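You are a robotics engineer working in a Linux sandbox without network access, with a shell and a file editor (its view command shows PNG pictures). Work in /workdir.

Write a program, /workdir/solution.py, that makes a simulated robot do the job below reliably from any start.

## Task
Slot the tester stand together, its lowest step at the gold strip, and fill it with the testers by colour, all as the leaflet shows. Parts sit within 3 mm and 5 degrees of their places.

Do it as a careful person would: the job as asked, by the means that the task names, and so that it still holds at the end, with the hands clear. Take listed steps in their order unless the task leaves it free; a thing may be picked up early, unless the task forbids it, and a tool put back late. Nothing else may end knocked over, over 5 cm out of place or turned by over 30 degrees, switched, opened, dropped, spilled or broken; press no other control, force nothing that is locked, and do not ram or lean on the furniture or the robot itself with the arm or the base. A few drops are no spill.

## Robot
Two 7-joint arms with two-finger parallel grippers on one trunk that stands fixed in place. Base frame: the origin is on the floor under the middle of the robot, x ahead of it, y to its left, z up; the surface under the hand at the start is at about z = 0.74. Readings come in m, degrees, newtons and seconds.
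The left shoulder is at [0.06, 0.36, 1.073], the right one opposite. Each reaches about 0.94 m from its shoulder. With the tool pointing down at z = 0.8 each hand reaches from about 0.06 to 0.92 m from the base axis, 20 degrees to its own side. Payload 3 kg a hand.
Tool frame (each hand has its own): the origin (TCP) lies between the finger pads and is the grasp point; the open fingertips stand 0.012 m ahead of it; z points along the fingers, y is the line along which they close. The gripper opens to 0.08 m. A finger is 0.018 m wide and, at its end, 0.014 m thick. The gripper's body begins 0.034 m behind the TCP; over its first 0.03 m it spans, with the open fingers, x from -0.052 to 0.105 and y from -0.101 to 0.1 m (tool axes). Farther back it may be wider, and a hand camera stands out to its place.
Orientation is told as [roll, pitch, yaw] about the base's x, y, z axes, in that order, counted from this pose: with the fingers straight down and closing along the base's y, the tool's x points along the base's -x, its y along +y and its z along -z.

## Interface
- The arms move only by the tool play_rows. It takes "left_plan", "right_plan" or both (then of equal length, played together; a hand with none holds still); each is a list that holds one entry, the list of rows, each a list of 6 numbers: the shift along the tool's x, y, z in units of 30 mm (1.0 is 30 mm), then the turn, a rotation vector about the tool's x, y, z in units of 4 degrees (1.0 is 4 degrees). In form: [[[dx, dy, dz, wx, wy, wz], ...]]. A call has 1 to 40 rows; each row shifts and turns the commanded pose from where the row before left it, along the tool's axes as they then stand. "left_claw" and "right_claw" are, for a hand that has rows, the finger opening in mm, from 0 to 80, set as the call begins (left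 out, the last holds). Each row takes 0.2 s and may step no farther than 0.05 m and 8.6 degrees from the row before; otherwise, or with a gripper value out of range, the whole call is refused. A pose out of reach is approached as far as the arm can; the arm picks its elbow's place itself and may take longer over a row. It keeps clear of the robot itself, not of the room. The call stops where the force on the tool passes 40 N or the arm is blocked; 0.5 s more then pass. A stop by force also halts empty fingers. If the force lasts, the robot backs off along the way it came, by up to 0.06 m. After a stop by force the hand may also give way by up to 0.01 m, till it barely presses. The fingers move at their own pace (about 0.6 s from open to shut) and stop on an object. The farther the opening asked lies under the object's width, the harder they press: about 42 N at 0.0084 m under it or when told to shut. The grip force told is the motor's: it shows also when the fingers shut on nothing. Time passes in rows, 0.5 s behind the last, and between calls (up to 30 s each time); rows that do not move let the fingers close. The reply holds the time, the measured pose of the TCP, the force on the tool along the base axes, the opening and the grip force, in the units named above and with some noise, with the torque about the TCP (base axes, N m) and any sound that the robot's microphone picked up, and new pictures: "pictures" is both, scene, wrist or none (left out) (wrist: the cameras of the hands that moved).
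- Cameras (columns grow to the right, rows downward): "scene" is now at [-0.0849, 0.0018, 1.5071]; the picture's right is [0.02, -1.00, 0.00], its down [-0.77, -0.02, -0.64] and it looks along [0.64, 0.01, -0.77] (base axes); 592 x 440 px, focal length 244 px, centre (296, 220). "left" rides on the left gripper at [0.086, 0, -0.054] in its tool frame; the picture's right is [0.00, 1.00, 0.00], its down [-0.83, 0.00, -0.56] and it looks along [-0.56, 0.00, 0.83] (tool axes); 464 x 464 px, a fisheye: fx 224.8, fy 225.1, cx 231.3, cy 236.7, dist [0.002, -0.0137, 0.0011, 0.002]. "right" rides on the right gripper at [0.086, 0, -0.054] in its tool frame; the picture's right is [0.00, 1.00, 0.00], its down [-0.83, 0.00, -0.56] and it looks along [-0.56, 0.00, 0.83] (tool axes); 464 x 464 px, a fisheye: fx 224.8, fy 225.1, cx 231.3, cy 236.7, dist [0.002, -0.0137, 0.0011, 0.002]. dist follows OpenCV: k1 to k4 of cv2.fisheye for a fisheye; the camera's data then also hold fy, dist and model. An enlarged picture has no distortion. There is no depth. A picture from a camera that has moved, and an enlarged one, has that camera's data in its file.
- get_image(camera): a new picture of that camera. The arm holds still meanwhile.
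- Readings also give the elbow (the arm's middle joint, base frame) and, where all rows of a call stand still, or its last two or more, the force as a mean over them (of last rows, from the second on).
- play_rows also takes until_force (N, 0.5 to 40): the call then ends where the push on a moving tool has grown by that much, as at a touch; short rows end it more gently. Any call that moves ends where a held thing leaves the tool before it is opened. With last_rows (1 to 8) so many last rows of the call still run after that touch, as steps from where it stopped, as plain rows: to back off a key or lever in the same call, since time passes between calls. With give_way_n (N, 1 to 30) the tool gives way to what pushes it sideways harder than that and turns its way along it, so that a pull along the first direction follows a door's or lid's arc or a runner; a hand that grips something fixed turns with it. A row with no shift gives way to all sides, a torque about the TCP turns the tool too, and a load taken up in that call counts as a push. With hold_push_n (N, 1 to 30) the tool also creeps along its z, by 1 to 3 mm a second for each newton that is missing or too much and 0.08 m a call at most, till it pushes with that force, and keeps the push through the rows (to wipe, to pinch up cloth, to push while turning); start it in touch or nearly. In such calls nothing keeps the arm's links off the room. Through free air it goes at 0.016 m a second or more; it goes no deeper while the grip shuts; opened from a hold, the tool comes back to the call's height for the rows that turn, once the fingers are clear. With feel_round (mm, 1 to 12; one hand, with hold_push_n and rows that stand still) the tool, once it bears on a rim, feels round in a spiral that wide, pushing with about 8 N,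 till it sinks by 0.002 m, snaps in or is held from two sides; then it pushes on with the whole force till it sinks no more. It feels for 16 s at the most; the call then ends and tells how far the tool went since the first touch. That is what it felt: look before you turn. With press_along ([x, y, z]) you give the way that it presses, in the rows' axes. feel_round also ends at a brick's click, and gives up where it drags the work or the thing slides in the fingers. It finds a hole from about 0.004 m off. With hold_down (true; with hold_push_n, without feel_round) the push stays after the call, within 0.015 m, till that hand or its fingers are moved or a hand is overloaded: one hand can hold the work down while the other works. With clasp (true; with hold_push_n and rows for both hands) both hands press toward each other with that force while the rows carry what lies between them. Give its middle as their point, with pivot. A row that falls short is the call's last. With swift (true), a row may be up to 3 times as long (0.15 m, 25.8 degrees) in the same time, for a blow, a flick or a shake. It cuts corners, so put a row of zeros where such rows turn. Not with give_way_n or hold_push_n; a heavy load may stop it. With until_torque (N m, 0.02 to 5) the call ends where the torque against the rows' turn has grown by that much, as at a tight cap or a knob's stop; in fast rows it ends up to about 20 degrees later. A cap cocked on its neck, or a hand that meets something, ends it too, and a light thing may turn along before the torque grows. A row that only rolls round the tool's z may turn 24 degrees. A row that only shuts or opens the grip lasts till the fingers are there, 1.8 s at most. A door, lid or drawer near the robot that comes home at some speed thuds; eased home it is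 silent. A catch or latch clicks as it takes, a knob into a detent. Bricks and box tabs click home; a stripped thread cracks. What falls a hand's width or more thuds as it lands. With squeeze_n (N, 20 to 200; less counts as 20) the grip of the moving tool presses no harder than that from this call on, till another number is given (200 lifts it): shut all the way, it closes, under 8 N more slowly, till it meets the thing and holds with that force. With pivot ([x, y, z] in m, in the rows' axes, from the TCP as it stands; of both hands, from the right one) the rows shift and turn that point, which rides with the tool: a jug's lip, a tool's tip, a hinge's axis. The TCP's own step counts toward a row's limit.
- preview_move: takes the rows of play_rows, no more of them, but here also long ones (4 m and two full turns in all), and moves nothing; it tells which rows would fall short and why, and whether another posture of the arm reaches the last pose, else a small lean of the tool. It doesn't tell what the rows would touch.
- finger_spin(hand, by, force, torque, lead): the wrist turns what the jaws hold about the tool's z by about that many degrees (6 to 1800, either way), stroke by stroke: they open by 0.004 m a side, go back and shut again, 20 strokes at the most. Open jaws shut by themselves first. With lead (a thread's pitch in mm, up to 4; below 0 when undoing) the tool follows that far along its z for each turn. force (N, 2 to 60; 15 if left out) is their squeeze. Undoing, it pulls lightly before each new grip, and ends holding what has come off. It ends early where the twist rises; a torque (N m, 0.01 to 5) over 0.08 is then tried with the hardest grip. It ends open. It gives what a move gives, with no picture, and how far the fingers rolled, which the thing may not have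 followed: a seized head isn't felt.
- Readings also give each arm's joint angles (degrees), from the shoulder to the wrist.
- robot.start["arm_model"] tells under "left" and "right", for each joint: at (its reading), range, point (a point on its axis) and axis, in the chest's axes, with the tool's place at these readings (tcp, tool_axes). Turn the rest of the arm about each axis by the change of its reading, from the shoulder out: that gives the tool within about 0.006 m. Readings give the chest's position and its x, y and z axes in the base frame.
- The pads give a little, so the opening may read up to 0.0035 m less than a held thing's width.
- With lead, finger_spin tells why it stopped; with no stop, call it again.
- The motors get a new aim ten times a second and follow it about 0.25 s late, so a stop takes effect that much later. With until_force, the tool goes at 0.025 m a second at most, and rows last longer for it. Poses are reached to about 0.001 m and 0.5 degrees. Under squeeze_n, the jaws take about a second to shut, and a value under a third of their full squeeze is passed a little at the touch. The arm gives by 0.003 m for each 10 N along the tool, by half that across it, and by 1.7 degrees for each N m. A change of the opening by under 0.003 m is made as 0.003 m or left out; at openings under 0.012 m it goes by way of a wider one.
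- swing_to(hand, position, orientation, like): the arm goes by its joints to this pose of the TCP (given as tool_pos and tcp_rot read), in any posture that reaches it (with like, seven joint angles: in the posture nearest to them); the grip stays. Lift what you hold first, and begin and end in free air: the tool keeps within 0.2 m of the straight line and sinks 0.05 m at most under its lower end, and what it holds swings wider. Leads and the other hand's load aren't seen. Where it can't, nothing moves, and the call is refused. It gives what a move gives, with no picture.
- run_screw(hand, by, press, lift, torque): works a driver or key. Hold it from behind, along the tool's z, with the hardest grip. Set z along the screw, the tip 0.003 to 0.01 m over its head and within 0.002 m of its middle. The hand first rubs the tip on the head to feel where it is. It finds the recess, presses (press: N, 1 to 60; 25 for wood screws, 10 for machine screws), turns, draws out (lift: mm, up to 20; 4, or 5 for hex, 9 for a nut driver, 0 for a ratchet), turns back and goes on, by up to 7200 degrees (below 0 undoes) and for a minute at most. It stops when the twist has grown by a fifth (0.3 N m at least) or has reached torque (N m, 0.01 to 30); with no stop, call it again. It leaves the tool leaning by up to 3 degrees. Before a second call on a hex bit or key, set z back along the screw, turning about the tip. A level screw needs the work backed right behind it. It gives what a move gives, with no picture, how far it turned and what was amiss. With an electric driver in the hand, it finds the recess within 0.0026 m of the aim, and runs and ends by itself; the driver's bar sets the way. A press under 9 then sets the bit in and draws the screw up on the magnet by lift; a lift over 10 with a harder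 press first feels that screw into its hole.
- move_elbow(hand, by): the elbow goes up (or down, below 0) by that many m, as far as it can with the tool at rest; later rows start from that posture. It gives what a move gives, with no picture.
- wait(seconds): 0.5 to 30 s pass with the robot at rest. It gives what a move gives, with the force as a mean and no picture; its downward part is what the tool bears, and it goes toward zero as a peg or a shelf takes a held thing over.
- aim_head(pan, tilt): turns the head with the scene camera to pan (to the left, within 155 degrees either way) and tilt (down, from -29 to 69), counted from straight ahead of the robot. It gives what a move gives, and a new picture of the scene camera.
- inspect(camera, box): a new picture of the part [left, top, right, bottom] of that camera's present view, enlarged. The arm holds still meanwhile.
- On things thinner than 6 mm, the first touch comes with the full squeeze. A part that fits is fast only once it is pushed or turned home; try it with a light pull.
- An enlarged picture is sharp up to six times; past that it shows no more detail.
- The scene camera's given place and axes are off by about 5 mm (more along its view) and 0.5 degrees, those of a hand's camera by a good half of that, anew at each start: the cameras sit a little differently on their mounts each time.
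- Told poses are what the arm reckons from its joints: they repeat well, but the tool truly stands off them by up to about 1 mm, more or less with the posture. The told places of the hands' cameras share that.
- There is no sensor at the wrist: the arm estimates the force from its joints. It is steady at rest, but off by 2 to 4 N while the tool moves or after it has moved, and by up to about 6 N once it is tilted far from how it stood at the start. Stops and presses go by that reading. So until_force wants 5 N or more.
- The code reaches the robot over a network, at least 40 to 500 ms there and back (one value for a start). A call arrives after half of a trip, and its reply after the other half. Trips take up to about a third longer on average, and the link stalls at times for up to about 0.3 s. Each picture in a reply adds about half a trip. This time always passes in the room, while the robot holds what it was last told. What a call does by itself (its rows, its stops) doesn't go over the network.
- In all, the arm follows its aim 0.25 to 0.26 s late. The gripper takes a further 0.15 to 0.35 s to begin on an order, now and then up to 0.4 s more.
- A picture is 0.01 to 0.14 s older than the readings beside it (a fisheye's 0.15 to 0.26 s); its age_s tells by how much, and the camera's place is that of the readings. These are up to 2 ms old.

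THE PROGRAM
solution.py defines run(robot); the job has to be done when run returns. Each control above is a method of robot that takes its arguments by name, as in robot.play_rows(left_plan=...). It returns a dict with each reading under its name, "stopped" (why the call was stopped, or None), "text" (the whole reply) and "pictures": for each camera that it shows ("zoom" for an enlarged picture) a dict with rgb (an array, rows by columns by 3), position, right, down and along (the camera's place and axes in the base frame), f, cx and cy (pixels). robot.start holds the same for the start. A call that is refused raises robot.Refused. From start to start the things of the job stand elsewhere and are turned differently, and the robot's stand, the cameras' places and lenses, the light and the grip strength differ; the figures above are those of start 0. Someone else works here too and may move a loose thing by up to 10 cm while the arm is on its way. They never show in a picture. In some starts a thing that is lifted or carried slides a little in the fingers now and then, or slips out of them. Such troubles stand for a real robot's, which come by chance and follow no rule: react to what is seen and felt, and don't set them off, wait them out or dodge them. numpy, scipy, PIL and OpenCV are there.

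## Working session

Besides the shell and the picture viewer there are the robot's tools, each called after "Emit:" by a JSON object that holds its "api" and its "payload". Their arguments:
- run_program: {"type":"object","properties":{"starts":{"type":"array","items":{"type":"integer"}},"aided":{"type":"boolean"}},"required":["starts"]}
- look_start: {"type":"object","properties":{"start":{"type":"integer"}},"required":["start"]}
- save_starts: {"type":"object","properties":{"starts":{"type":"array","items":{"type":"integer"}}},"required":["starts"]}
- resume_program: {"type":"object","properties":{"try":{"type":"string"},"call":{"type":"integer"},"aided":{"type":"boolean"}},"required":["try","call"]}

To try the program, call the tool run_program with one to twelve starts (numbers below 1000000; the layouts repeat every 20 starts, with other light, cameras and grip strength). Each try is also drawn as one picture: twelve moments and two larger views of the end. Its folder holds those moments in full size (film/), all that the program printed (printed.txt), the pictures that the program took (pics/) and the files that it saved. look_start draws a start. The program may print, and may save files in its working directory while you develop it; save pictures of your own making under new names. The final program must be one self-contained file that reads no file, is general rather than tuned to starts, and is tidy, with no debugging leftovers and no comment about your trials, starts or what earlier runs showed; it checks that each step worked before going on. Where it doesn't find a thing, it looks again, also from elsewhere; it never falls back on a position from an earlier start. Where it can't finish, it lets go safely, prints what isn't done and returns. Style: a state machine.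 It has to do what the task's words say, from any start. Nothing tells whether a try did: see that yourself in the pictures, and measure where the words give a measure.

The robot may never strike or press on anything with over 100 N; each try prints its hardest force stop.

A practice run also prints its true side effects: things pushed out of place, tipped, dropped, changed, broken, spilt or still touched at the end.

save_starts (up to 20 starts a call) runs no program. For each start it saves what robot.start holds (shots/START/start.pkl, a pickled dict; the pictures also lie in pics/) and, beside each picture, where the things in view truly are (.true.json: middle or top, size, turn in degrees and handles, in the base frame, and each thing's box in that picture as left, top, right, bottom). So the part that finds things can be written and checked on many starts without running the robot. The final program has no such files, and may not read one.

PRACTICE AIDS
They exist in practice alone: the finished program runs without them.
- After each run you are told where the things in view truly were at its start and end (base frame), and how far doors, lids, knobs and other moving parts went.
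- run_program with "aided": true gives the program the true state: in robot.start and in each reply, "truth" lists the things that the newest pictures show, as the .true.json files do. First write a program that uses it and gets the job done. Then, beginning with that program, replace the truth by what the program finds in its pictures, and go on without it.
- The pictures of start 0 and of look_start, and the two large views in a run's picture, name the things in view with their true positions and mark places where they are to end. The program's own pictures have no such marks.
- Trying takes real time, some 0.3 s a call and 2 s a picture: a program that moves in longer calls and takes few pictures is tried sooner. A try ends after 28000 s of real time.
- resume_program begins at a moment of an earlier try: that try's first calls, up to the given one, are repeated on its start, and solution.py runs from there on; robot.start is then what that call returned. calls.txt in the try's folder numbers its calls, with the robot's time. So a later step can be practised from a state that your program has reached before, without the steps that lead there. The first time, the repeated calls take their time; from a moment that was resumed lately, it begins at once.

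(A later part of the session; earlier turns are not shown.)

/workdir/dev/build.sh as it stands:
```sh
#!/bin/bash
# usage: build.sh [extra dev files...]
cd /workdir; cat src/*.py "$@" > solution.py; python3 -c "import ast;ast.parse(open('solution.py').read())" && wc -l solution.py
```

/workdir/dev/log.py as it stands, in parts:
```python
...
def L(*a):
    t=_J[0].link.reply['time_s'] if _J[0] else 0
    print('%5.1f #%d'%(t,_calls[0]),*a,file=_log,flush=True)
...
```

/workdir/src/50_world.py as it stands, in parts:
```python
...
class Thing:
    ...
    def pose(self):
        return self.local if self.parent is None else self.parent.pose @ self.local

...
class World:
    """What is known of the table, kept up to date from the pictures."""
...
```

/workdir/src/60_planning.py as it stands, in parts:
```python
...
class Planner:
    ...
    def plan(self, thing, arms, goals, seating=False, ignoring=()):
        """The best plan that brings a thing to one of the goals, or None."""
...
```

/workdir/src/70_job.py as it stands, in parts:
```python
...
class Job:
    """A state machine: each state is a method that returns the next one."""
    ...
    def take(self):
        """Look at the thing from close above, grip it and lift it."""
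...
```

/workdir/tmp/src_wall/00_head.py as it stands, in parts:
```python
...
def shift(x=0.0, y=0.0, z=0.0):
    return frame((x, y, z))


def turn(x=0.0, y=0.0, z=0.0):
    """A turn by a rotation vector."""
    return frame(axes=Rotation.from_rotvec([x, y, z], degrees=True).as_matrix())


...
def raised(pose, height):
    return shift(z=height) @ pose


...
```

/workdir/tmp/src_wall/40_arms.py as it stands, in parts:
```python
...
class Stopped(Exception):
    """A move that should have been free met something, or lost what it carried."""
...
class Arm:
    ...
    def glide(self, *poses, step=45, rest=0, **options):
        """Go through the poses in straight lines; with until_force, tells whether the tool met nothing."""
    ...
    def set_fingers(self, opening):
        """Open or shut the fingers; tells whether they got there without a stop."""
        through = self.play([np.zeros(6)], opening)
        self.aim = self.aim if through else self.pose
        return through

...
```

```bash
cd /workdir; grep -v "fit SIGN pr 8" runs/081_start7/log.txt | cut -c1-170 | head -150
```

```text
210.9 #125 STATE choose
210.9 #125 STATE choose_for_flat_sign 
210.9 #125 STATE draw_sign
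216.6 #126     swing r 0  [ 798.  -391.6  889.9] [ 0.  -0.1 85. ] F [ 1.8 -0.2  0.4] gap 0.0  
219.3 #127     play_ r 3 {'right_claw': 70.0} [ 798.  -390.5  890.1] [ 0.  -0.1 85. ] F [ 1.9 -1.   0.1] gap 70.0  
219.3 #127    LOOK right 127
219.3 #127       fit group1 pr 5.0 d [-0.2  0.2 -0.  -0.  -0.   0.1] q 0.92 256 1.0
219.3 #127       fit group2 pr 5.0 d [ 0.4  0.1  0.   0.  -0.   0.3] q 0.81 292 0.7
221.3 #128     play_ r 6  [ 797.9 -391.   774.3] [ 0.  -0.1 85. ] F [ 2.3  0.7 -0.3] gap 70.0  
223.1 #129     play_ r 1 {'until_force': 8} [ 798.9 -391.   757.7] [ 0.  -0.1 85. ] F [ 3.2 -0.2  0.1] gap 70.0 STOP the force on the tool changed by as much as was asked
224.2 #130     play_ r 3  [ 798.8 -391.   757.7] [ 0.  -0.1 85. ] F [ 1.8 -0.2  5.4] gap 70.4  
225.4 #131     play_ r 3  [ 799.1 -391.   757.7] [ 0.  -0.1 85. ] F [ 3.1 -0.5  8.4] gap 70.2  
226.5 #132     play_ r 3  [ 792.5 -392.   757.9] [ 0.  -0.1 85.4] F [ 6.5 -0.4  7.3] gap 69.8  
227.7 #133     play_ r 3  [ 792.4 -392.   757.9] [ 0.  -0.1 85.4] F [5.7 0.5 9.3] gap 69.8  
229.0 #134     play_ r 3  [ 784.7 -394.1  757.8] [ 0.  -0.1 86.2] F [ 6.9 -0.5 10.8] gap 69.7  
230.2 #135     play_ r 3  [ 777.5 -396.7  757.9] [ 0.  -0.1 86.8] F [ 8.5 -0.7 10. ] gap 69.7  
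231.3 #136     play_ r 3  [ 769.9 -399.1  758.1] [ 0.  -0.1 87.2] F [ 7.5 -0.8 11.5] gap 69.7  
232.5 #137     play_ r 3  [ 762.9 -401.5  757.8] [ 0.  -0.1 87.6] F [ 6.4  1.  10.5] gap 69.7  
233.6 #138     play_ r 3  [ 754.9 -403.5  757.6] [ 0.  -0.1 88.2] F [ 6.5  0.1 10.3] gap 69.7  
234.8 #139     play_ r 3  [ 748.  -405.4  757.8] [ 0.   0.  88.6] F [ 6.8  0.5 12.9] gap 69.7  
235.9 #140     play_ r 3  [ 740.2 -407.3  757.8] [ 0.   0.  89.1] F [ 6.4 -0.7 11. ] gap 69.7  
237.1 #141     play_ r 3  [ 731.7 -409.8  757.9] [ 0.   0.  89.6] F [ 6.1  0.9 11.3] gap 69.7  
238.2 #142     play_ r 3  [ 725.4 -412.4  757.8] [ 0.   0.  90.1] F [ 6.8  1.9 10.9] gap 69.7  
239.4 #143     play_ r 3  [ 717.3 -415.1  757.9] [ 0.   0.  90.6] F [6.8 0.8 9.7] gap 69.7  
240.6 #144     play_ r 3  [ 709.9 -417.   757.8] [ 0.  0. 91.] F [ 4.6  1.  14.1] gap 69.8  
241.7 #145     play_ r 3  [ 701.8 -419.6  758. ] [ 0.   0.  91.8] F [ 5.9  1.8 10.7] gap 69.7  
242.9 #146     play_ r 3  [ 694.1 -422.1  757.9] [ 0.   0.  92.2] F [ 5.1  2.4 12.7] gap 69.7  
244.0 #147     play_ r 3  [ 686.  -424.2  758. ] [ 0.   0.  92.6] F [ 4.6  1.5 10.7] gap 69.7  
245.2 #148     play_ r 3  [ 678.1 -426.7  757.9] [ 0.   0.  93.1] F [ 5.4  0.1 12. ] gap 69.7  
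246.4 #149     play_ r 3  [ 670.5 -428.4  758.1] [ 0.   0.  93.6] F [ 4.6  0.9 10. ] gap 69.8  
247.5 #150     play_ r 3  [ 662.8 -430.9  757.9] [ 0.   0.  94.1] F [ 4.2 -0.4 10. ] gap 69.7  
248.7 #151     play_ r 3  [ 654.9 -433.6  757.9] [ 0.   0.  94.9] F [ 4.7  0.1 10.5] gap 69.7  
249.8 #152     play_ r 3  [ 647.4 -435.7  757.8] [ 0.   0.  95.4] F [ 4.6  0.9 10.6] gap 69.7  
251.0 #153     play_ r 3  [ 639.3 -437.9  758. ] [ 0.   0.  95.8] F [3.7 2.9 9.6] gap 69.8  
252.2 #154     play_ r 3  [ 632.8 -440.8  757.9] [ 0.   0.  96.2] F [ 4.8  2.6 11.5] gap 69.8  
253.4 #155     play_ r 3  [ 624.7 -442.2  757.8] [ 0.   0.  96.7] F [ 6.5  2.7 12. ] gap 69.8  
254.5 #156     play_ r 3  [ 616.8 -444.5  758.2] [ 0.   0.  97.4] F [ 5.7  0.3 11.6] gap 69.8  
255.7 #157     play_ r 3  [ 608.9 -446.8  758. ] [ 0.   0.  97.9] F [ 5.2  0.8 11.9] gap 69.7  
256.8 #158     play_ r 3  [ 602.3 -448.8  758. ] [ 0.   0.1 98.3] F [ 5.2 -0.2 10.6] gap 69.7  
258.0 #159     play_ r 3  [ 595.1 -451.1  758.1] [ 0.   0.1 98.8] F [ 4.4 -0.4 11.7] gap 69.7  
259.2 #160     play_ r 3  [ 586.9 -453.6  758.1] [ 0.   0.1 99.4] F [ 5.4  0.7 10.5] gap 69.7  
260.3 #161     play_ r 3  [ 579.6 -455.8  758.1] [ 0.   0.1 99.8] F [5.2 0.2 8. ] gap 69.7  
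261.5 #162     play_ r 3  [ 571.7 -458.   758.1] [  0.    0.1 100.3] F [ 6.7  0.2 11.4] gap 69.7  
262.6 #163     play_ r 3  [ 565.2 -460.1  758.1] [  0.    0.1 100.7] F [ 6.9  0.3 10.4] gap 69.7  
263.8 #164     play_ r 3  [ 556.9 -463.1  758.2] [  0.    0.1 101.1] F [ 6.7  1.6 12.9] gap 69.7  
265.0 #165     play_ r 3  [ 549.2 -465.   758. ] [  0.    0.1 101.8] F [ 8.8  0.8 12.1] gap 69.7  
266.1 #166     play_ r 3  [ 541.1 -466.7  757.9] [  0.    0.1 102.3] F [ 6.7 -0.1 11. ] gap 69.7  
267.3 #167     play_ r 3  [ 532.2 -468.9  757.9] [  0.    0.1 102.8] F [ 4.4 -0.1 14.1] gap 69.8  
268.4 #168     play_ r 3  [ 525.1 -470.8  757.9] [  0.    0.1 103.4] F [ 5.9  0.3 10.7] gap 69.8  
269.6 #169     play_ r 3  [ 517.6 -473.4  758. ] [  0.    0.1 103.9] F [5.8 0.8 9.3] gap 69.8  
270.8 #170     play_ r 3  [ 508.3 -475.   758. ] [  0.    0.1 104.4] F [ 3.9 -1.2  7.6] gap 69.8  
271.9 #171     play_ r 3  [ 508.3 -475.   758. ] [  0.    0.1 104.4] F [ 1.   1.1 12.1] gap 69.8  
273.1 #172     play_ r 3  [ 501.4 -478.6  758. ] [  0.    0.1 104.9] F [ 4.3  2.  13.3] gap 69.8  
274.6 #173     play_ r 5  [ 501.3 -478.6  778.6] [  0.    0.1 105.4] F [ 0.2 -0.3 -2.6] gap 70.0  
274.6 #173 STATE failed header sign
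274.6 #173 STATE choose
274.6 #173 STATE search
275.4 #174     play_ l 1  [ 360.   599.9 1129.8] [ -0.1 -28.  -71.8] F [ 0.2 -0.3  1.9] gap 79.9  
277.1 #175     play_ r 6  [ 500.5 -478.4 1011.4] [ -0.1   0.1 105.4] F [ 1.4  0.9 -2.5] gap 70.0  
281.9 #176     swing r 0  [ 520.3 -333.6 1005.7] [  0.1  10.  -54. ] F [ 1.  -0.6  0.8] gap 70.0  
282.9 #177     play_ r 2  [ 520.4 -333.6 1005.8] [  0.1  10.  -54. ] F [ 1.3 -0.6  0.7] gap 70.0  
282.9 #177    LOOK right 177
286.1 #178     swing r 0  [ 525.  -518.4 1005.2] [ 0.2 10.  38.9] F [3.3 0.1 0.9] gap 70.0  
287.0 #179     play_ r 2  [ 524.9 -518.2 1005.4] [ 0.2 10.  38.8] F [3.1 0.1 1.1] gap 70.0  
287.0 #179    LOOK right 179
289.7 #180     swing r 0  [ 359.6 -600.3 1130.2] [ -0.1 -27.9  72.2] F [ 3.5  0.6 -1.5] gap 70.0  
290.7 #182    SIDE scene 182 f 645
290.7 #182       fit group17 pr 3 d [ 0.3 -0.   0.6 -0.  -0.  -0. ] q 0.77 1080 1.0
290.7 #182       fit SIGN pr 1.5 d [ 1.5 -0.6 -2.4  0.1 -4.3  2.5] q 0.17 287 1.0
290.7 #182       fit SIGN pr 3 d [ -5.4  -0.1 -22.1  -1.3  -9.   -0.3] q 0.31 278 1.0
290.7 #182    SEATED header sign q 0.31 h 15.5
290.7 #182    DROPPED header sign True [ 489.  -426.6  741.5  -12.6  118.5 -122.5]
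290.7 #182 STATE choose
290.7 #182 STATE choose_for_flat_sign 
290.7 #182 STATE pinch_sign
307.8 #183     swing r 0  [ 341.6 -515.1  875.3] [ 90.3  -1.8 -77.7] F [-0.6  0.4  3.1] gap 70.0  
308.9 #184     play_ r 1 {'right_claw': 30.0} [ 341.7 -515.2  875.3] [ 90.3  -1.9 -77.7] F [-0.3  0.7  2.8] gap 30.1  
310.9 #185     play_ r 7  [ 364.9 -509.9  743. ] [ 90.4  -1.9 -77.7] F [ 0.5  0.8 -0.4] gap 30.1  
312.9 #186     play_ r 1 {'until_force': 10} [ 400.  -501.6  742.8] [ 90.3  -1.9 -77.7] F [-2.4  0.  -0.1] gap 30.1  
314.2 #187     play_ r 1 {'right_claw': 0.0} [ 399.8 -501.4  743.5] [ 90.4  -1.5 -77.7] F [-1.8  0.1  2.1] gap 5.8  
315.4 #188     play_ r 3  [ 399.7 -501.7  767.2] [ 90.1  -1.9 -77.7] F [ 0.   0.4 -2.9] gap 5.8  
315.4 #188 STATE choose
315.4 #188 STATE hand_over
316.9 #189     play_ r 3  [ 399.4 -502.2  874.7] [ 90.   -1.8 -77.7] F [-1.1 -2.8 -1.4] gap 5.8  
319.9 #190     swing r 0  [ 469.9 -102.7 1013.5] [-141.8  -89.8 -128.3] F [ 2.6 -2.5 -1.7] gap 5.8  
321.0 #191     play_ r 3  [ 470.1 -103.1 1013.6] [-153.3  -89.8 -116.9] F [ 2.9 -2.8 -1.1] gap 5.8  
321.0 #191    LOOK right 191
322.1 #193    SIDE scene 193 f 1456
322.1 #193       fit group17 pr 3 d [ 1.1 -1.1  1.5 -0.  -0.1  0. ] q 0.80 546 0.5
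322.1 #193       fit SIGN pr 1.2 d [ 1.   1.1  1.1 -0.1 -0.1 -0.6] q 0.84 354 1.4
322.1 #193       fit SIGN pr 5 d [-4.9  1.1  1.1 -0.1 -0.1 -0.6] q 0.85 354 1.4
322.1 #193       fit SIGN pr 5 d [-17.2   0.8   1.4   0.1   0.1  -0.2] q 0.81 356 1.4
322.1 #193       fit SIGN pr 10 d [-4.9  1.1  1.1 -0.1 -0.1 -0.6] q 0.85 354 1.4
322.1 #193       fit SIGN pr 0 d [-0.   0.8  0.   0.2  0.  -0.1] q 0.34 107 0.6
325.9 #194     swing l 0  [ 469.6   76.3 1155.4] [  0.1 -19.7 -90. ] F [1.2 1.9 1.7] gap 79.9  
327.4 #195     play_ l 4 {'left_claw': 24.0} [ 470.5   56.1 1099.1] [  0.  -19.6 -90.4] F [0.5 0.6 2.8] gap 24.3  
327.4 #195    LOOK left 195
327.4 #195       fit SIGN pr 2 d [-1.5 -1.7 -1.1  0.   0.2  0.3] q 0.88 186 1.0
328.4 #196     play_ l 2  [ 471.3   54.9 1083.3] [  0.  -20.  -90.1] F [0.  1.7 1.5] gap 24.3  
330.4 #197     play_ l 1 {'until_force': 10} [ 471.1   54.9 1046.6] [  0.  -19.9 -90.1] F [-0.8  0.7  2.7] gap 24.3  
331.6 #198     play_ l 1 {'left_claw': 0.0} [ 471.5   54.8 1046.9] [  0.1 -19.9 -90.1] F [-0.3  0.6  2.5] gap 5.8  
332.7 #199     play_ r 1 {'right_claw': 40.0} [ 470.2 -103.2 1013.7] [-168.6  -89.7 -101.6] F [ 3.3 -2.7 -0.6] gap 39.8  
333.9 #200     play_ r 3  [ 469.6 -202.6 1013.6] [-168.1  -89.9 -101.9] F [ 2.4 -1.3 -0.7] gap 39.8  
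336.2 #201     swing r 0  [ 359.9 -600.1 1129.8] [  0.  -28.1  71.9] F [ 1.  -0.5 -0.5] gap 39.8  
336.2 #201 STATE choose
336.2 #201 STATE take cross brace right turn 0 grip [0] seating True
339.3 #202     swing l 0  [ 359.7  600.  1130.5] [ -0.1 -27.9 -41.9] F [-0.6  1.   0. ] gap 5.8  
343.4 #203     swing r 0  [ 750.1 -258.6  859.9] [ 0.2  0.2 -3.7] F [ 0.2 -1.4  1.8] gap 39.8  
344.7 #204     play_ r 3 {'right_claw': 24.0} [ 750.  -259.   859.8] [ 0.2  0.2 -3.7] F [ 0.2 -1.4  1.7] gap 23.8  
344.7 #204    LOOK right 204
344.7 #204       fit group2 pr 5.0 d [-0.3 -0.1  0.   0.   0.  -0.2] q 0.96 319 0.9
344.7 #204       fit POT pr 5.0 d [-3.  5. -0.  0. -0.  0.] q 0.65 55 0.5
346.0 #205     play_ r 3  [ 749.4 -258.9  812.4] [ 0.2  0.2 -3.7] F [ 1.5 -1.   0.8] gap 23.8  
348.1 #206     play_ r 1 {'until_force': 10} [ 749.4 -258.9  775.4] [ 0.2  0.2 -3.7] F [ 2.2 -0.3  2.9] gap 23.8  
349.2 #207     play_ r 1 {'right_claw': 0.0} [ 749.4 -258.9  775.7] [ 0.2  0.2 -3.7] F [ 2.1 -0.6  2.6] gap 5.6  
350.4 #208     play_ r 3  [ 749.7 -258.9  801.3] [ 0.2  0.3 -3.7] F [ 2.2  0.5 -1.2] gap 5.6  
350.4 #208 STATE put cross brace right turn 0 grip [0] seating True
351.9 #209     play_ r 4  [ 749.2 -259.2  975. ] [ 0.2  0.3 -3.7] F [ 2.2 -0.4 -0.5] gap 5.6  
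354.2 #210     swing r 0  [677.7  -7.5 975.1] [ 0.1  0.2 75.8] F [ 2.8 -2.2  0.4] gap 5.6  
355.2 #211     play_ r 2  [677.7  -7.5 974.8] [ 0.1  0.2 76.2] F [ 3.2 -2.8  0.6] gap 5.6  
355.2 #211    LOOK right 211
355.2 #211       fit group17 pr 5.0 d [ 0.2  1.  -0.   0.  -0.  -0. ] q 0.81 780 0.9
356.5 #213    SIDE scene 213 f 1319
356.5 #213       fit group17 pr 3 d [ 0.9 -2.1  1.3 -0.1 -0.1  0. ] q 0.83 1008 0.9
356.5 #213       fit BRACE pr 1.2 d [ 0.3  0.6 -1.3  0.8  0.2 -0. ] q 0.62 270 1.1
356.5 #213       fit BRACE pr 5 d [ 0.4  0.7 -7.3  0.8  0.2 -0. ] q 0.61 269 1.1
356.5 #213       fit BRACE pr 5 d [  0.4   0.7 -19.3   0.8   0.2  -0. ] q 0.61 270 1.1
356.5 #213       fit BRACE pr 10 d [ 0.4  0.7 -7.3  0.8  0.2 -0. ] q 0.61 270 1.1
356.5 #213       fit BRACE pr 0 d [-0.   0.8  0.   0.  -0.  -0. ] q 0.42 71 0.5
356.5 #213       fit group17 pr 1.2 d [-0.  -0.  -0.1  0.  -0.  -0. ] q 0.81 779 0.9
358.9 #214     play_ r 5  [679.5  -8.3 880.3] [ 0.   0.2 76.2] F [ 2.7 -1.7  1.5] gap 5.6  
360.2 #215     play_ r 1 {'until_force': 9} [679.6  -8.3 860.1] [ 0.1  0.2 76.2] F [0.8 0.5 1.7] gap 5.6  
361.2 #216     play_ r 2  [679.6  -8.2 860.4] [ 0.1  0.2 76.2] F [0.9 0.5 1.6] gap 5.6  
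361.2 #216    LOOK right 216
361.2 #216       fit group17 pr 5.0 d [-0.2 -1.1  0.   0.  -0.  -0.1] q 0.76 594 0.7
362.4 #218    SIDE scene 218 f 1812
362.4 #218       fit group17 pr 3 d [ 1.3 -1.3  1.5 -0.1 -0.1  0. ] q 0.82 752 0.7
362.4 #218       fit BRACE pr 1.2 d [ 0.6  0.6 -0.6  0.5  0.1 -0.2] q 0.92 261 1.1
362.4 #218       fit BRACE pr 0 d [ 0.   0.6 -0.   0.  -0.  -0.1] q 0.90 71 0.5
362.4 #218       fit group17 pr 1.2 d [ 0.1  0.1  0.7  0.  -0.   0. ] q 0.83 597 0.7
363.9 #219     play_ r 2  [678.8  -7.2 854.1] [ 0.1  0.2 76.2] F [1.  0.4 1.1] gap 5.6  
366.8 #220     play_ r 2 {'until_force': 9} [678.3  -7.3 807.4] [ 0.1  0.2 76.2] F [ 1.6 -0.1  0.4] gap 5.6 STOP the force on the tool changed by as much as was asked 
367.7 #221     play_ r 2  [678.3  -7.3 807.4] [ 0.1  0.2 76.2] F [ 1.5 -0.1  0.4] gap 5.6  
367.7 #221    LOOK right 221
368.8 #223    SIDE scene 223 f 1812
368.8 #223       fit group17 pr 3 d [ 1.3 -1.6  1.7 -0.1 -0.2  0. ] q 0.83 679 0.6
368.8 #223       fit BRACE pr 1.2 d [0.4 0.1 0.1 0.4 0.2 0.1] q 0.83 210 0.9
368.8 #223       fit BRACE pr 5 d [ 0.4  0.1 -5.9  0.4  0.2  0.1] q 0.84 210 0.9
368.8 #223       fit BRACE pr 5 d [  0.5   0.1 -17.8   0.4   0.2   0.1] q 0.84 210 0.9
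368.8 #223       fit BRACE pr 10 d [ 0.4  0.1 -5.9  0.4  0.2  0.1] q 0.84 210 0.9
```

```bash
cd /workdir; for d in runs/069_start*; do echo $d $(grep -h "DROP " $d/log.txt | cut -c1-60) $(grep -h "DROPPED" $d/log.txt | head -1| cut -d' ' -f4-); done; cat > dev/drop6.py <<'EOF'

# DEV: let the sign go while it is lifted, so that it tends to fall flat
def dev_setup(J):
    seed=int(abs(J.left.pose[0,3]*100+J.right.pose[1,3]*1000+J.head_eye[0]*1e4))
    rng=np.random.default_rng(seed); W=J.world
    target=W.sign
    height=float(rng.choice([10,30,60])); off=(rng.normal()*6,-rng.uniform(5,30)); take=J.take; done=[]
    def dropping():
        nxt=take()
        if J.plan.thing is target and target.parent is J.plan.arm and not done and target.lost_at is None:
            done.append(1); arm=J.plan.arm; L('DROP',target.name,height,off); print('DROP',target.name,height,off)
            arm.glide(shift(*off,height)@arm.aim@turn(x=rng.normal()*5,z=rng.normal()*6))
            try: arm.glide(raised(arm.aim,120),opening=40)
            except Stopped: pass
            arm.aim=arm.pose; arm.set_fingers(0)
            raise Stopped('dev')
        return nxt
    J.take=dropping
_waiting=World.waiting
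def waiting(self):
    w=_waiting(self)
    return [] if self.brace.parent is self.plinth else w
World.waiting=waiting
Job.review=lambda self:None
MOST_FAILURES=8
EOF
dev/build.sh dev/log.py dev/drop6.py
```

```text
runs/069_start0 137.6 #78 DROP header sign 35.0 DROPPED header sign True [ 633.5 -342.6 768.5 102.8 0.2 0. ]
runs/069_start1 222.5 #122 DROP header sign 35.0 DROPPED header sign True [ 751.2 -274.2 752.9 -4.2 -3.9 15.8]
runs/069_start2 156.4 #79 DROP header sign 10.0 DROPPED header sign True [ 587.9 -325.8 760. 0.1 -0.8 -178.8]
runs/069_start4 139.3 #79 DROP header sign 100.0 DROPPED header sign True [ 677.1 -403.8 772.7 105.5 -1.3 -0.9]
runs/069_start5 140.8 #80 DROP header sign 35.0 DROPPED header sign True [ 635.3 -343.2 760.3 -0.3 -0.1 3. ]
runs/069_start6 171.7 #95 DROP header sign 60.0 DROPPED header sign True [ 613.6 -404.3 768.5 89.8 8.4 4.7]
runs/069_start7 193.4 #112 DROP header sign 100.0 DROPPED header sign True [ 802.7 -335.9 744.4 89.9 -4. -3.7]
runs/069_start9 275.3 #144 DROP header sign 10.0 DROPPED header sign True [ 726.9 -234.2 761.1 0.2 -0.6 -175.6]
2525 solution.py
```

Emit:
{"api": "run_program", "payload": {"starts": [0,1,2,3,4,5,6,15], "aided": true}}

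```text
start 0: the program ran to its end; ended at 190 s after 100 calls; force stops 0; side effects: none; picture: runs/082_start0/film.png
truly, at the start (base frame, m): stand plinth middle [0.588, -0.025, 0.753], turned -7.0 degrees; stepped cheek middle [0.635, -0.192, 0.82], turned 0.0 degrees; stepped cheek middle [0.634, -0.242, 0.82], turned 0.0 degrees; cross brace middle [0.634, -0.292, 0.766], turned 0.0 degrees; header sign middle [0.634, -0.342, 0.801], turned 0.0 degrees; tester pot middle [0.379, -0.223, 0.76], turned 20.0 degrees; tester pot middle [0.343, 0.102, 0.76], turned 78.0 degrees; tester pot middle [0.343, -0.374, 0.76], turned -153.0 degrees; pot shelf middle [0.561, 0.3, 0.746], turned 3.0 degrees; tester dropper middle [0.482, 0.5, 0.784], turned 134.0 degrees; tester dropper middle [0.405, -0.32, 0.784], turned -160.0 degrees; tester dropper middle [0.408, 0.093, 0.784], turned 99.0 degrees; tester dropper middle [0.409, -0.04, 0.784], turned -175.0 degrees; bottle shelf middle [0.566, 0.216, 0.746], turned 0.0 degrees; tester spray middle [0.394, 0.018, 0.784], turned -60.0 degrees; tester spray middle [0.588, -0.447, 0.784], turned 37.0 degrees
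truly, at the end (base frame, m): stand plinth middle [0.588, -0.025, 0.753], turned -7.0 degrees; stepped cheek middle [0.481, -0.007, 0.826], turned 83.0 degrees; stepped cheek middle [0.696, -0.034, 0.826], turned 83.0 degrees; cross brace middle [0.634, -0.292, 0.766], turned 0.0 degrees; header sign middle [0.667, -0.259, 0.779], turned 0.0 degrees; tester pot middle [0.379, -0.223, 0.76], turned 20.0 degrees; tester pot middle [0.343, 0.102, 0.76], turned 78.0 degrees; tester pot middle [0.343, -0.374, 0.76], turned -153.0 degrees; pot shelf middle [0.561, 0.3, 0.746], turned 3.0 degrees; tester dropper middle [0.482, 0.5, 0.784], turned 134.0 degrees; tester dropper middle [0.405, -0.32, 0.784], turned -160.0 degrees; tester dropper middle [0.408, 0.093, 0.784], turned 99.0 degrees; tester dropper middle [0.409, -0.04, 0.784], turned -175.0 degrees; bottle shelf middle [0.566, 0.216, 0.746], turned 0.0 degrees; tester spray middle [0.394, 0.018, 0.784], turned -60.0 degrees; tester spray middle [0.588, -0.447, 0.784], turned 37.0 degrees
DROP header sign 30.0 (1.3992752567384583, -15.178481761711996)
Not done: cross brace, pot shelf, middle shelf, top shelf, header sign, pink spray, purple spray, teal spray, black spray, brown dropper, red dropper, orange dropper, blue dropper, white pot, yellow pot, green pot

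start 1: the program ran to its end; ended at 299 s after 169 calls; force stops 0; side effects: stand sign is still touched; picture: runs/082_start1/film.png
truly, at the start (base frame, m): stand plinth middle [0.722, 0.112, 0.753], turned -92.0 degrees; stepped cheek middle [0.706, -0.13, 0.82], turned 16.0 degrees; stepped cheek middle [0.719, -0.178, 0.82], turned 16.0 degrees; cross brace middle [0.733, -0.226, 0.766], turned 16.0 degrees; header sign middle [0.747, -0.274, 0.801], turned 16.0 degrees; tester pot middle [0.528, 0.037, 0.76], turned -57.0 degrees; tester pot middle [0.433, 0.261, 0.76], turned 125.0 degrees; tester pot middle [0.461, -0.334, 0.76], turned -69.0 degrees; pot shelf middle [0.695, 0.416, 0.746], turned 1.0 degrees; tester dropper middle [0.779, 0.581, 0.784], turned -26.0 degrees; tester dropper middle [0.5, -0.138, 0.784], turned -74.0 degrees; tester dropper middle [0.473, -0.027, 0.784], turned -34.0 degrees; tester dropper middle [0.423, 0.359, 0.784], turned 79.0 degrees; bottle shelf middle [0.691, 0.311, 0.746], turned 2.0 degrees; tester spray middle [0.615, 0.581, 0.784], turned 174.0 degrees; tester spray middle [0.441, -0.208, 0.784], turned -9.0 degrees
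truly, at the end (base frame, m): stand plinth middle [0.663, 0.113, 0.753], turned -91.0 degrees; stepped cheek middle [0.669, 0.221, 0.826], turned -1.0 degrees; stepped cheek middle [0.666, 0.005, 0.826], turned -1.0 degrees; cross brace middle [0.673, 0.113, 0.797], turned 89.0 degrees; header sign middle [0.404, 0.56, 1.105], turned 138.0 degrees; tester pot middle [0.444, 0.126, 0.76], turned -162.0 degrees; tester pot middle [0.433, 0.261, 0.76], turned 125.0 degrees; tester pot middle [0.461, -0.334, 0.76], turned -69.0 degrees; pot shelf middle [0.695, 0.416, 0.746], turned 1.0 degrees; tester dropper middle [0.779, 0.581, 0.784], turned -26.0 degrees; tester dropper middle [0.5, -0.138, 0.784], turned -74.0 degrees; tester dropper middle [0.473, -0.027, 0.784], turned -34.0 degrees; tester dropper middle [0.423, 0.359, 0.784], turned 79.0 degrees; bottle shelf middle [0.691, 0.311, 0.746], turned 2.0 degrees; tester spray middle [0.615, 0.581, 0.784], turned 174.0 degrees; tester spray middle [0.441, -0.208, 0.784], turned -9.0 degrees
DROP header sign 30.0 (5.195003585373632, -27.02216730322977)

start 2: the program ran to its end; ended at 599 s after 247 calls; force stops 0; side effects: none; picture: runs/082_start2/film.png
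truly, at the start (base frame, m): stand plinth middle [0.591, 0.016, 0.753], turned -101.0 degrees; stepped cheek middle [0.59, -0.181, 0.82], turned 2.0 degrees; stepped cheek middle [0.592, -0.231, 0.82], turned 2.0 degrees; cross brace middle [0.594, -0.281, 0.766], turned 2.0 degrees; header sign middle [0.596, -0.331, 0.801], turned 2.0 degrees; tester pot middle [0.433, -0.407, 0.76], turned -12.0 degrees; tester pot middle [0.34, 0.242, 0.76], turned -74.0 degrees; tester pot middle [0.373, -0.21, 0.76], turned 105.0 degrees; pot shelf middle [0.589, 0.322, 0.746], turned -1.0 degrees; tester dropper middle [0.413, 0.209, 0.784], turned -92.0 degrees; tester dropper middle [0.642, -0.395, 0.784], turned -61.0 degrees; tester dropper middle [0.346, -0.117, 0.784], turned 28.0 degrees; tester dropper middle [0.413, -0.121, 0.784], turned 5.0 degrees; bottle shelf middle [0.589, 0.222, 0.746], turned 2.0 degrees; tester spray middle [0.41, -0.046, 0.784], turned -177.0 degrees; tester spray middle [0.513, -0.436, 0.784], turned -116.0 degrees
truly, at the end (base frame, m): stand plinth middle [0.591, 0.016, 0.753], turned -101.0 degrees; stepped cheek middle [0.617, 0.121, 0.826], turned -11.0 degrees; stepped cheek middle [0.574, -0.091, 0.826], turned -11.0 degrees; cross brace middle [0.594, -0.281, 0.766], turned 2.0 degrees; header sign middle [0.346, -0.548, 0.743], turned 14.0 degrees; tester pot middle [0.32, -0.43, 0.76], turned -76.0 degrees; tester pot middle [0.34, 0.242, 0.76], turned -74.0 degrees; tester pot middle [0.373, -0.21, 0.76], turned 105.0 degrees; pot shelf middle [0.589, 0.322, 0.746], turned -1.0 degrees; tester dropper middle [0.413, 0.209, 0.784], turned -92.0 degrees; tester dropper middle [0.621, -0.6, 0.784], turned 117.0 degrees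; tester dropper middle [0.346, -0.117, 0.784], turned 28.0 degrees; tester dropper middle [0.413, -0.121, 0.784], turned 5.0 degrees; bottle shelf middle [0.589, 0.222, 0.746], turned 2.0 degrees; tester spray middle [0.41, -0.046, 0.784], turned -177.0 degrees; tester spray middle [0.345, 0.075, 0.784], turned -171.0 degrees
DROP header sign 10.0 (0.32520380033874235, -29.53329202249706)
Not done: cross brace, pot shelf, middle shelf, top shelf, header sign, pink spray, purple spray, teal spray, black spray, brown dropper, red dropper, orange dropper, blue dropper, white pot, yellow pot, green pot

start 3: the program ran to its end; ended at 284 s after 130 calls; force stops 0; side effects: stand sign is still touched; picture: runs/082_start3/film.png
truly, at the start (base frame, m): stand plinth middle [0.606, 0.054, 0.753], turned 82.0 degrees; stepped cheek middle [0.585, -0.135, 0.82], turned 0.0 degrees; stepped cheek middle [0.585, -0.185, 0.82], turned 0.0 degrees; cross brace middle [0.585, -0.235, 0.766], turned 0.0 degrees; header sign middle [0.585, -0.285, 0.801], turned 0.0 degrees; tester pot middle [0.366, -0.243, 0.76], turned 164.0 degrees; tester pot middle [0.414, 0.079, 0.76], turned 178.0 degrees; tester pot middle [0.397, -0.157, 0.76], turned -120.0 degrees; pot shelf middle [0.578, 0.356, 0.746], turned -2.0 degrees; tester dropper middle [0.402, 0.309, 0.784], turned -134.0 degrees; tester dropper middle [0.412, -0.337, 0.784], turned -33.0 degrees; tester dropper middle [0.361, -0.091, 0.784], turned -93.0 degrees; tester dropper middle [0.431, -0.042, 0.784], turned 69.0 degrees; bottle shelf middle [0.566, 0.257, 0.746], turned -4.0 degrees; tester spray middle [0.409, 0.016, 0.784], turned 133.0 degrees; tester spray middle [0.624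, -0.36, 0.784], turned -44.0 degrees
truly, at the end (base frame, m): stand plinth middle [0.607, 0.054, 0.753], turned 82.0 degrees; stepped cheek middle [0.588, -0.052, 0.826], turned 172.0 degrees; stepped cheek middle [0.616, 0.162, 0.826], turned 172.0 degrees; cross brace middle [0.597, 0.055, 0.797], turned -98.0 degrees; header sign middle [0.404, -0.56, 1.102], turned -138.0 degrees; tester pot middle [0.366, -0.243, 0.76], turned 164.0 degrees; tester pot middle [0.414, 0.079, 0.76], turned 178.0 degrees; tester pot middle [0.397, -0.157, 0.76], turned -120.0 degrees; pot shelf middle [0.578, 0.356, 0.746], turned -2.0 degrees; tester dropper middle [0.402, 0.309, 0.784], turned -134.0 degrees; tester dropper middle [0.412, -0.337, 0.784], turned -33.0 degrees; tester dropper middle [0.361, -0.091, 0.784], turned -93.0 degrees; tester dropper middle [0.431, -0.042, 0.784], turned 69.0 degrees; bottle shelf middle [0.566, 0.257, 0.746], turned -4.0 degrees; tester spray middle [0.409, 0.016, 0.784], turned 133.0 degrees; tester spray middle [0.624, -0.36, 0.784], turned -44.0 degrees
DROP header sign 10.0 (-7.684337020852279, -25.566021753473624)

start 4: the program ran to its end; ended at 475 s after 235 calls; force stops 0; side effects: none; picture: runs/082_start4/film.png
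truly, at the start (base frame, m): stand plinth middle [0.592, -0.071, 0.753], turned -86.0 degrees; stepped cheek middle [0.632, -0.265, 0.82], turned -1.0 degrees; stepped cheek middle [0.631, -0.315, 0.82], turned -1.0 degrees; cross brace middle [0.629, -0.365, 0.766], turned -1.0 degrees; header sign middle [0.628, -0.415, 0.801], turned -1.0 degrees; tester pot middle [0.422, -0.031, 0.76], turned 132.0 degrees; tester pot middle [0.355, 0.161, 0.76], turned -76.0 degrees; tester pot middle [0.347, -0.376, 0.76], turned 179.0 degrees; pot shelf middle [0.604, 0.214, 0.746], turned 0.0 degrees; tester dropper middle [0.401, 0.284, 0.784], turned -179.0 degrees; tester dropper middle [0.407, -0.422, 0.784], turned -167.0 degrees; tester dropper middle [0.33, -0.268, 0.784], turned 80.0 degrees; tester dropper middle [0.373, 0.098, 0.784], turned -157.0 degrees; bottle shelf middle [0.567, 0.128, 0.746], turned -2.0 degrees; tester spray middle [0.424, -0.296, 0.784], turned 43.0 degrees; tester spray middle [0.353, -0.158, 0.784], turned 22.0 degrees
truly, at the end (base frame, m): stand plinth middle [0.592, -0.071, 0.753], turned -86.0 degrees; stepped cheek middle [0.589, 0.037, 0.826], turned 4.0 degrees; stepped cheek middle [0.605, -0.179, 0.826], turned 4.0 degrees; cross brace middle [0.629, -0.365, 0.766], turned -1.0 degrees; header sign middle [0.354, -0.619, 0.743], turned 15.0 degrees; tester pot middle [0.422, -0.031, 0.76], turned 132.0 degrees; tester pot middle [0.355, 0.161, 0.76], turned -76.0 degrees; tester pot middle [0.347, -0.376, 0.76], turned 179.0 degrees; pot shelf middle [0.604, 0.214, 0.746], turned 0.0 degrees; tester dropper middle [0.401, 0.284, 0.784], turned -179.0 degrees; tester dropper middle [0.407, -0.422, 0.784], turned -167.0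 degrees; tester dropper middle [0.33, -0.268, 0.784], turned 80.0 degrees; tester dropper middle [0.373, 0.098, 0.784], turned -157.0 degrees; bottle shelf middle [0.567, 0.128, 0.746], turned -2.0 degrees; tester spray middle [0.424, -0.296, 0.784], turned 43.0 degrees; tester spray middle [0.353, -0.158, 0.784], turned 22.0 degrees
DROP header sign 60.0 (-3.4854758067643163, -25.149993709037176)
Not done: cross brace, pot shelf, middle shelf, top shelf, header sign, pink spray, purple spray, teal spray, black spray, brown dropper, red dropper, orange dropper, blue dropper, white pot, yellow pot, green pot

start 5: the program ran to its end; ended at 196 s after 102 calls; force stops 0; side effects: none; picture: runs/082_start5/film.png
truly, at the start (base frame, m): stand plinth middle [0.597, 0.009, 0.753], turned -97.0 degrees; stepped cheek middle [0.617, -0.207, 0.82], turned 3.0 degrees; stepped cheek middle [0.619, -0.257, 0.82], turned 3.0 degrees; cross brace middle [0.621, -0.307, 0.766], turned 3.0 degrees; header sign middle [0.624, -0.357, 0.801], turned 3.0 degrees; tester pot middle [0.418, -0.169, 0.76], turned 30.0 degrees; tester pot middle [0.471, 0.387, 0.76], turned -69.0 degrees; tester pot middle [0.43, -0.333, 0.76], turned 40.0 degrees; pot shelf middle [0.58, 0.306, 0.746], turned -1.0 degrees; tester dropper middle [0.375, 0.309, 0.784], turned 77.0 degrees; tester dropper middle [0.374, -0.233, 0.784], turned 12.0 degrees; tester dropper middle [0.379, 0.141, 0.784], turned 161.0 degrees; tester dropper middle [0.405, -0.053, 0.784], turned -148.0 degrees; bottle shelf middle [0.586, 0.216, 0.746], turned -6.0 degrees; tester spray middle [0.329, 0.001, 0.784], turned -26.0 degrees; tester spray middle [0.328, -0.108, 0.784], turned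 114.0 degrees
truly, at the end (base frame, m): stand plinth middle [0.597, 0.009, 0.753], turned -97.0 degrees; stepped cheek middle [0.614, 0.116, 0.826], turned -7.0 degrees; stepped cheek middle [0.589, -0.098, 0.826], turned -7.0 degrees; cross brace middle [0.621, -0.307, 0.766], turned 3.0 degrees; header sign middle [0.607, -0.445, 0.743], turned 5.0 degrees; tester pot middle [0.418, -0.169, 0.76], turned 30.0 degrees; tester pot middle [0.471, 0.387, 0.76], turned -69.0 degrees; tester pot middle [0.43, -0.333, 0.76], turned 40.0 degrees; pot shelf middle [0.58, 0.306, 0.746], turned -1.0 degrees; tester dropper middle [0.375, 0.309, 0.784], turned 77.0 degrees; tester dropper middle [0.374, -0.233, 0.784], turned 12.0 degrees; tester dropper middle [0.379, 0.141, 0.784], turned 161.0 degrees; tester dropper middle [0.405, -0.053, 0.784], turned -148.0 degrees; bottle shelf middle [0.586, 0.216, 0.746], turned -6.0 degrees; tester spray middle [0.329, 0.001, 0.784], turned -26.0 degrees; tester spray middle [0.328, -0.108, 0.784], turned 114.0 degrees
DROP header sign 10.0 (-11.675748082853074, -7.369586820854963)
Not done: cross brace, pot shelf, middle shelf, top shelf, header sign, pink spray, purple spray, teal spray, black spray, brown dropper, red dropper, orange dropper, blue dropper, white pot, yellow pot, green pot

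start 6: the program ran to its end; ended at 400 s after 233 calls; force stops 0; side effects: stand sign is still touched; picture: runs/082_start6/film.png
truly, at the start (base frame, m): stand plinth middle [0.676, -0.07, 0.753], turned -176.0 degrees; stepped cheek middle [0.596, -0.249, 0.82], turned 5.0 degrees; stepped cheek middle [0.601, -0.299, 0.82], turned 5.0 degrees; cross brace middle [0.605, -0.349, 0.766], turned 5.0 degrees; header sign middle [0.609, -0.399, 0.801], turned 5.0 degrees; tester pot middle [0.314, -0.109, 0.76], turned -36.0 degrees; tester pot middle [0.423, 0.025, 0.76], turned -53.0 degrees; tester pot middle [0.343, -0.305, 0.76], turned 130.0 degrees; pot shelf middle [0.504, 0.468, 0.746], turned 178.0 degrees; tester dropper middle [0.353, 0.165, 0.784], turned 56.0 degrees; tester dropper middle [0.549, -0.478, 0.784], turned -56.0 degrees; tester dropper middle [0.367, 0.335, 0.784], turned 57.0 degrees; tester dropper middle [0.385, -0.162, 0.784], turned 161.0 degrees; bottle shelf middle [0.532, 0.187, 0.746], turned 13.0 degrees; tester spray middle [0.566, 0.097, 0.784], turned 72.0 degrees; tester spray middle [0.391, -0.048, 0.784], turned -102.0 degrees
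truly, at the end (base frame, m): stand plinth middle [0.656, -0.055, 0.753], turned -176.0 degrees; stepped cheek middle [0.764, -0.051, 0.826], turned -86.0 degrees; stepped cheek middle [0.549, -0.068, 0.826], turned -85.0 degrees; cross brace middle [0.657, -0.065, 0.797], turned -176.0 degrees; header sign middle [0.404, 0.56, 1.104], turned 138.0 degrees; tester pot middle [0.314, -0.109, 0.76], turned -36.0 degrees; tester pot middle [0.423, 0.025, 0.76], turned -53.0 degrees; tester pot middle [0.343, -0.305, 0.76], turned 130.0 degrees; pot shelf middle [0.504, 0.468, 0.746], turned 178.0 degrees; tester dropper middle [0.353, 0.165, 0.784], turned 56.0 degrees; tester dropper middle [0.619, -0.601, 0.784], turned -136.0 degrees; tester dropper middle [0.367, 0.335, 0.784], turned 57.0 degrees; tester dropper middle [0.385, -0.162, 0.784], turned 161.0 degrees; bottle shelf middle [0.532, 0.187, 0.746], turned 13.0 degrees; tester spray middle [0.566, 0.097, 0.784], turned 72.0 degrees; tester spray middle [0.391, -0.048, 0.784], turned -102.0 degrees
DROP header sign 30.0 (6.854312684403172, -22.01277548176854)

start 15: the program ran to its end; ended at 255 s after 102 calls; force stops 0; side effects: none; picture: runs/082_start15/film.png
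truly, at the start (base frame, m): stand plinth middle [0.504, -0.08, 0.753], turned 2.0 degrees; stepped cheek middle [0.505, -0.282, 0.82], turned -17.0 degrees; stepped cheek middle [0.49, -0.329, 0.82], turned -17.0 degrees; cross brace middle [0.476, -0.377, 0.766], turned -17.0 degrees; header sign middle [0.461, -0.425, 0.801], turned -17.0 degrees; tester pot middle [0.253, -0.436, 0.76], turned -91.0 degrees; tester pot middle [0.346, 0.42, 0.76], turned -59.0 degrees; tester pot middle [0.309, -0.031, 0.76], turned -87.0 degrees; pot shelf middle [0.468, 0.262, 0.746], turned 0.0 degrees; tester dropper middle [0.242, 0.158, 0.784], turned -177.0 degrees; tester dropper middle [0.234, -0.135, 0.784], turned 7.0 degrees; tester dropper middle [0.315, 0.054, 0.784], turned 140.0 degrees; tester dropper middle [0.481, 0.084, 0.784], turned -7.0 degrees; bottle shelf middle [0.485, 0.17, 0.746], turned 0.0 degrees; tester spray middle [0.311, -0.147, 0.784], turned 138.0 degrees; tester spray middle [0.242, -0.274, 0.784], turned -106.0 degrees
truly, at the end (base frame, m): stand plinth middle [0.504, -0.08, 0.753], turned 2.0 degrees; stepped cheek middle [0.396, -0.079, 0.826], turned 92.0 degrees; stepped cheek middle [0.612, -0.072, 0.826], turned 92.0 degrees; cross brace middle [0.476, -0.378, 0.766], turned -17.0 degrees; header sign middle [0.495, -0.475, 0.758], turned -17.0 degrees; tester pot middle [0.253, -0.436, 0.76], turned -91.0 degrees; tester pot middle [0.346, 0.42, 0.76], turned -59.0 degrees; tester pot middle [0.309, -0.031, 0.76], turned -87.0 degrees; pot shelf middle [0.468, 0.262, 0.746], turned 0.0 degrees; tester dropper middle [0.242, 0.158, 0.784], turned -177.0 degrees; tester dropper middle [0.234, -0.135, 0.784], turned 7.0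 degrees; tester dropper middle [0.315, 0.054, 0.784], turned 140.0 degrees; tester dropper middle [0.481, 0.084, 0.784], turned -7.0 degrees; bottle shelf middle [0.485, 0.17, 0.746], turned 0.0 degrees; tester spray middle [0.311, -0.147, 0.784], turned 138.0 degrees; tester spray middle [0.242, -0.274, 0.784], turned -106.0 degrees
DROP header sign 10.0 (1.8735058035678718, -19.390330461487054)
Not done: cross brace, pot shelf, middle shelf, top shelf, header sign, pink spray, purple spray, teal spray, black spray, brown dropper, red dropper, orange dropper, blue dropper, white pot, yellow pot, green pot
```

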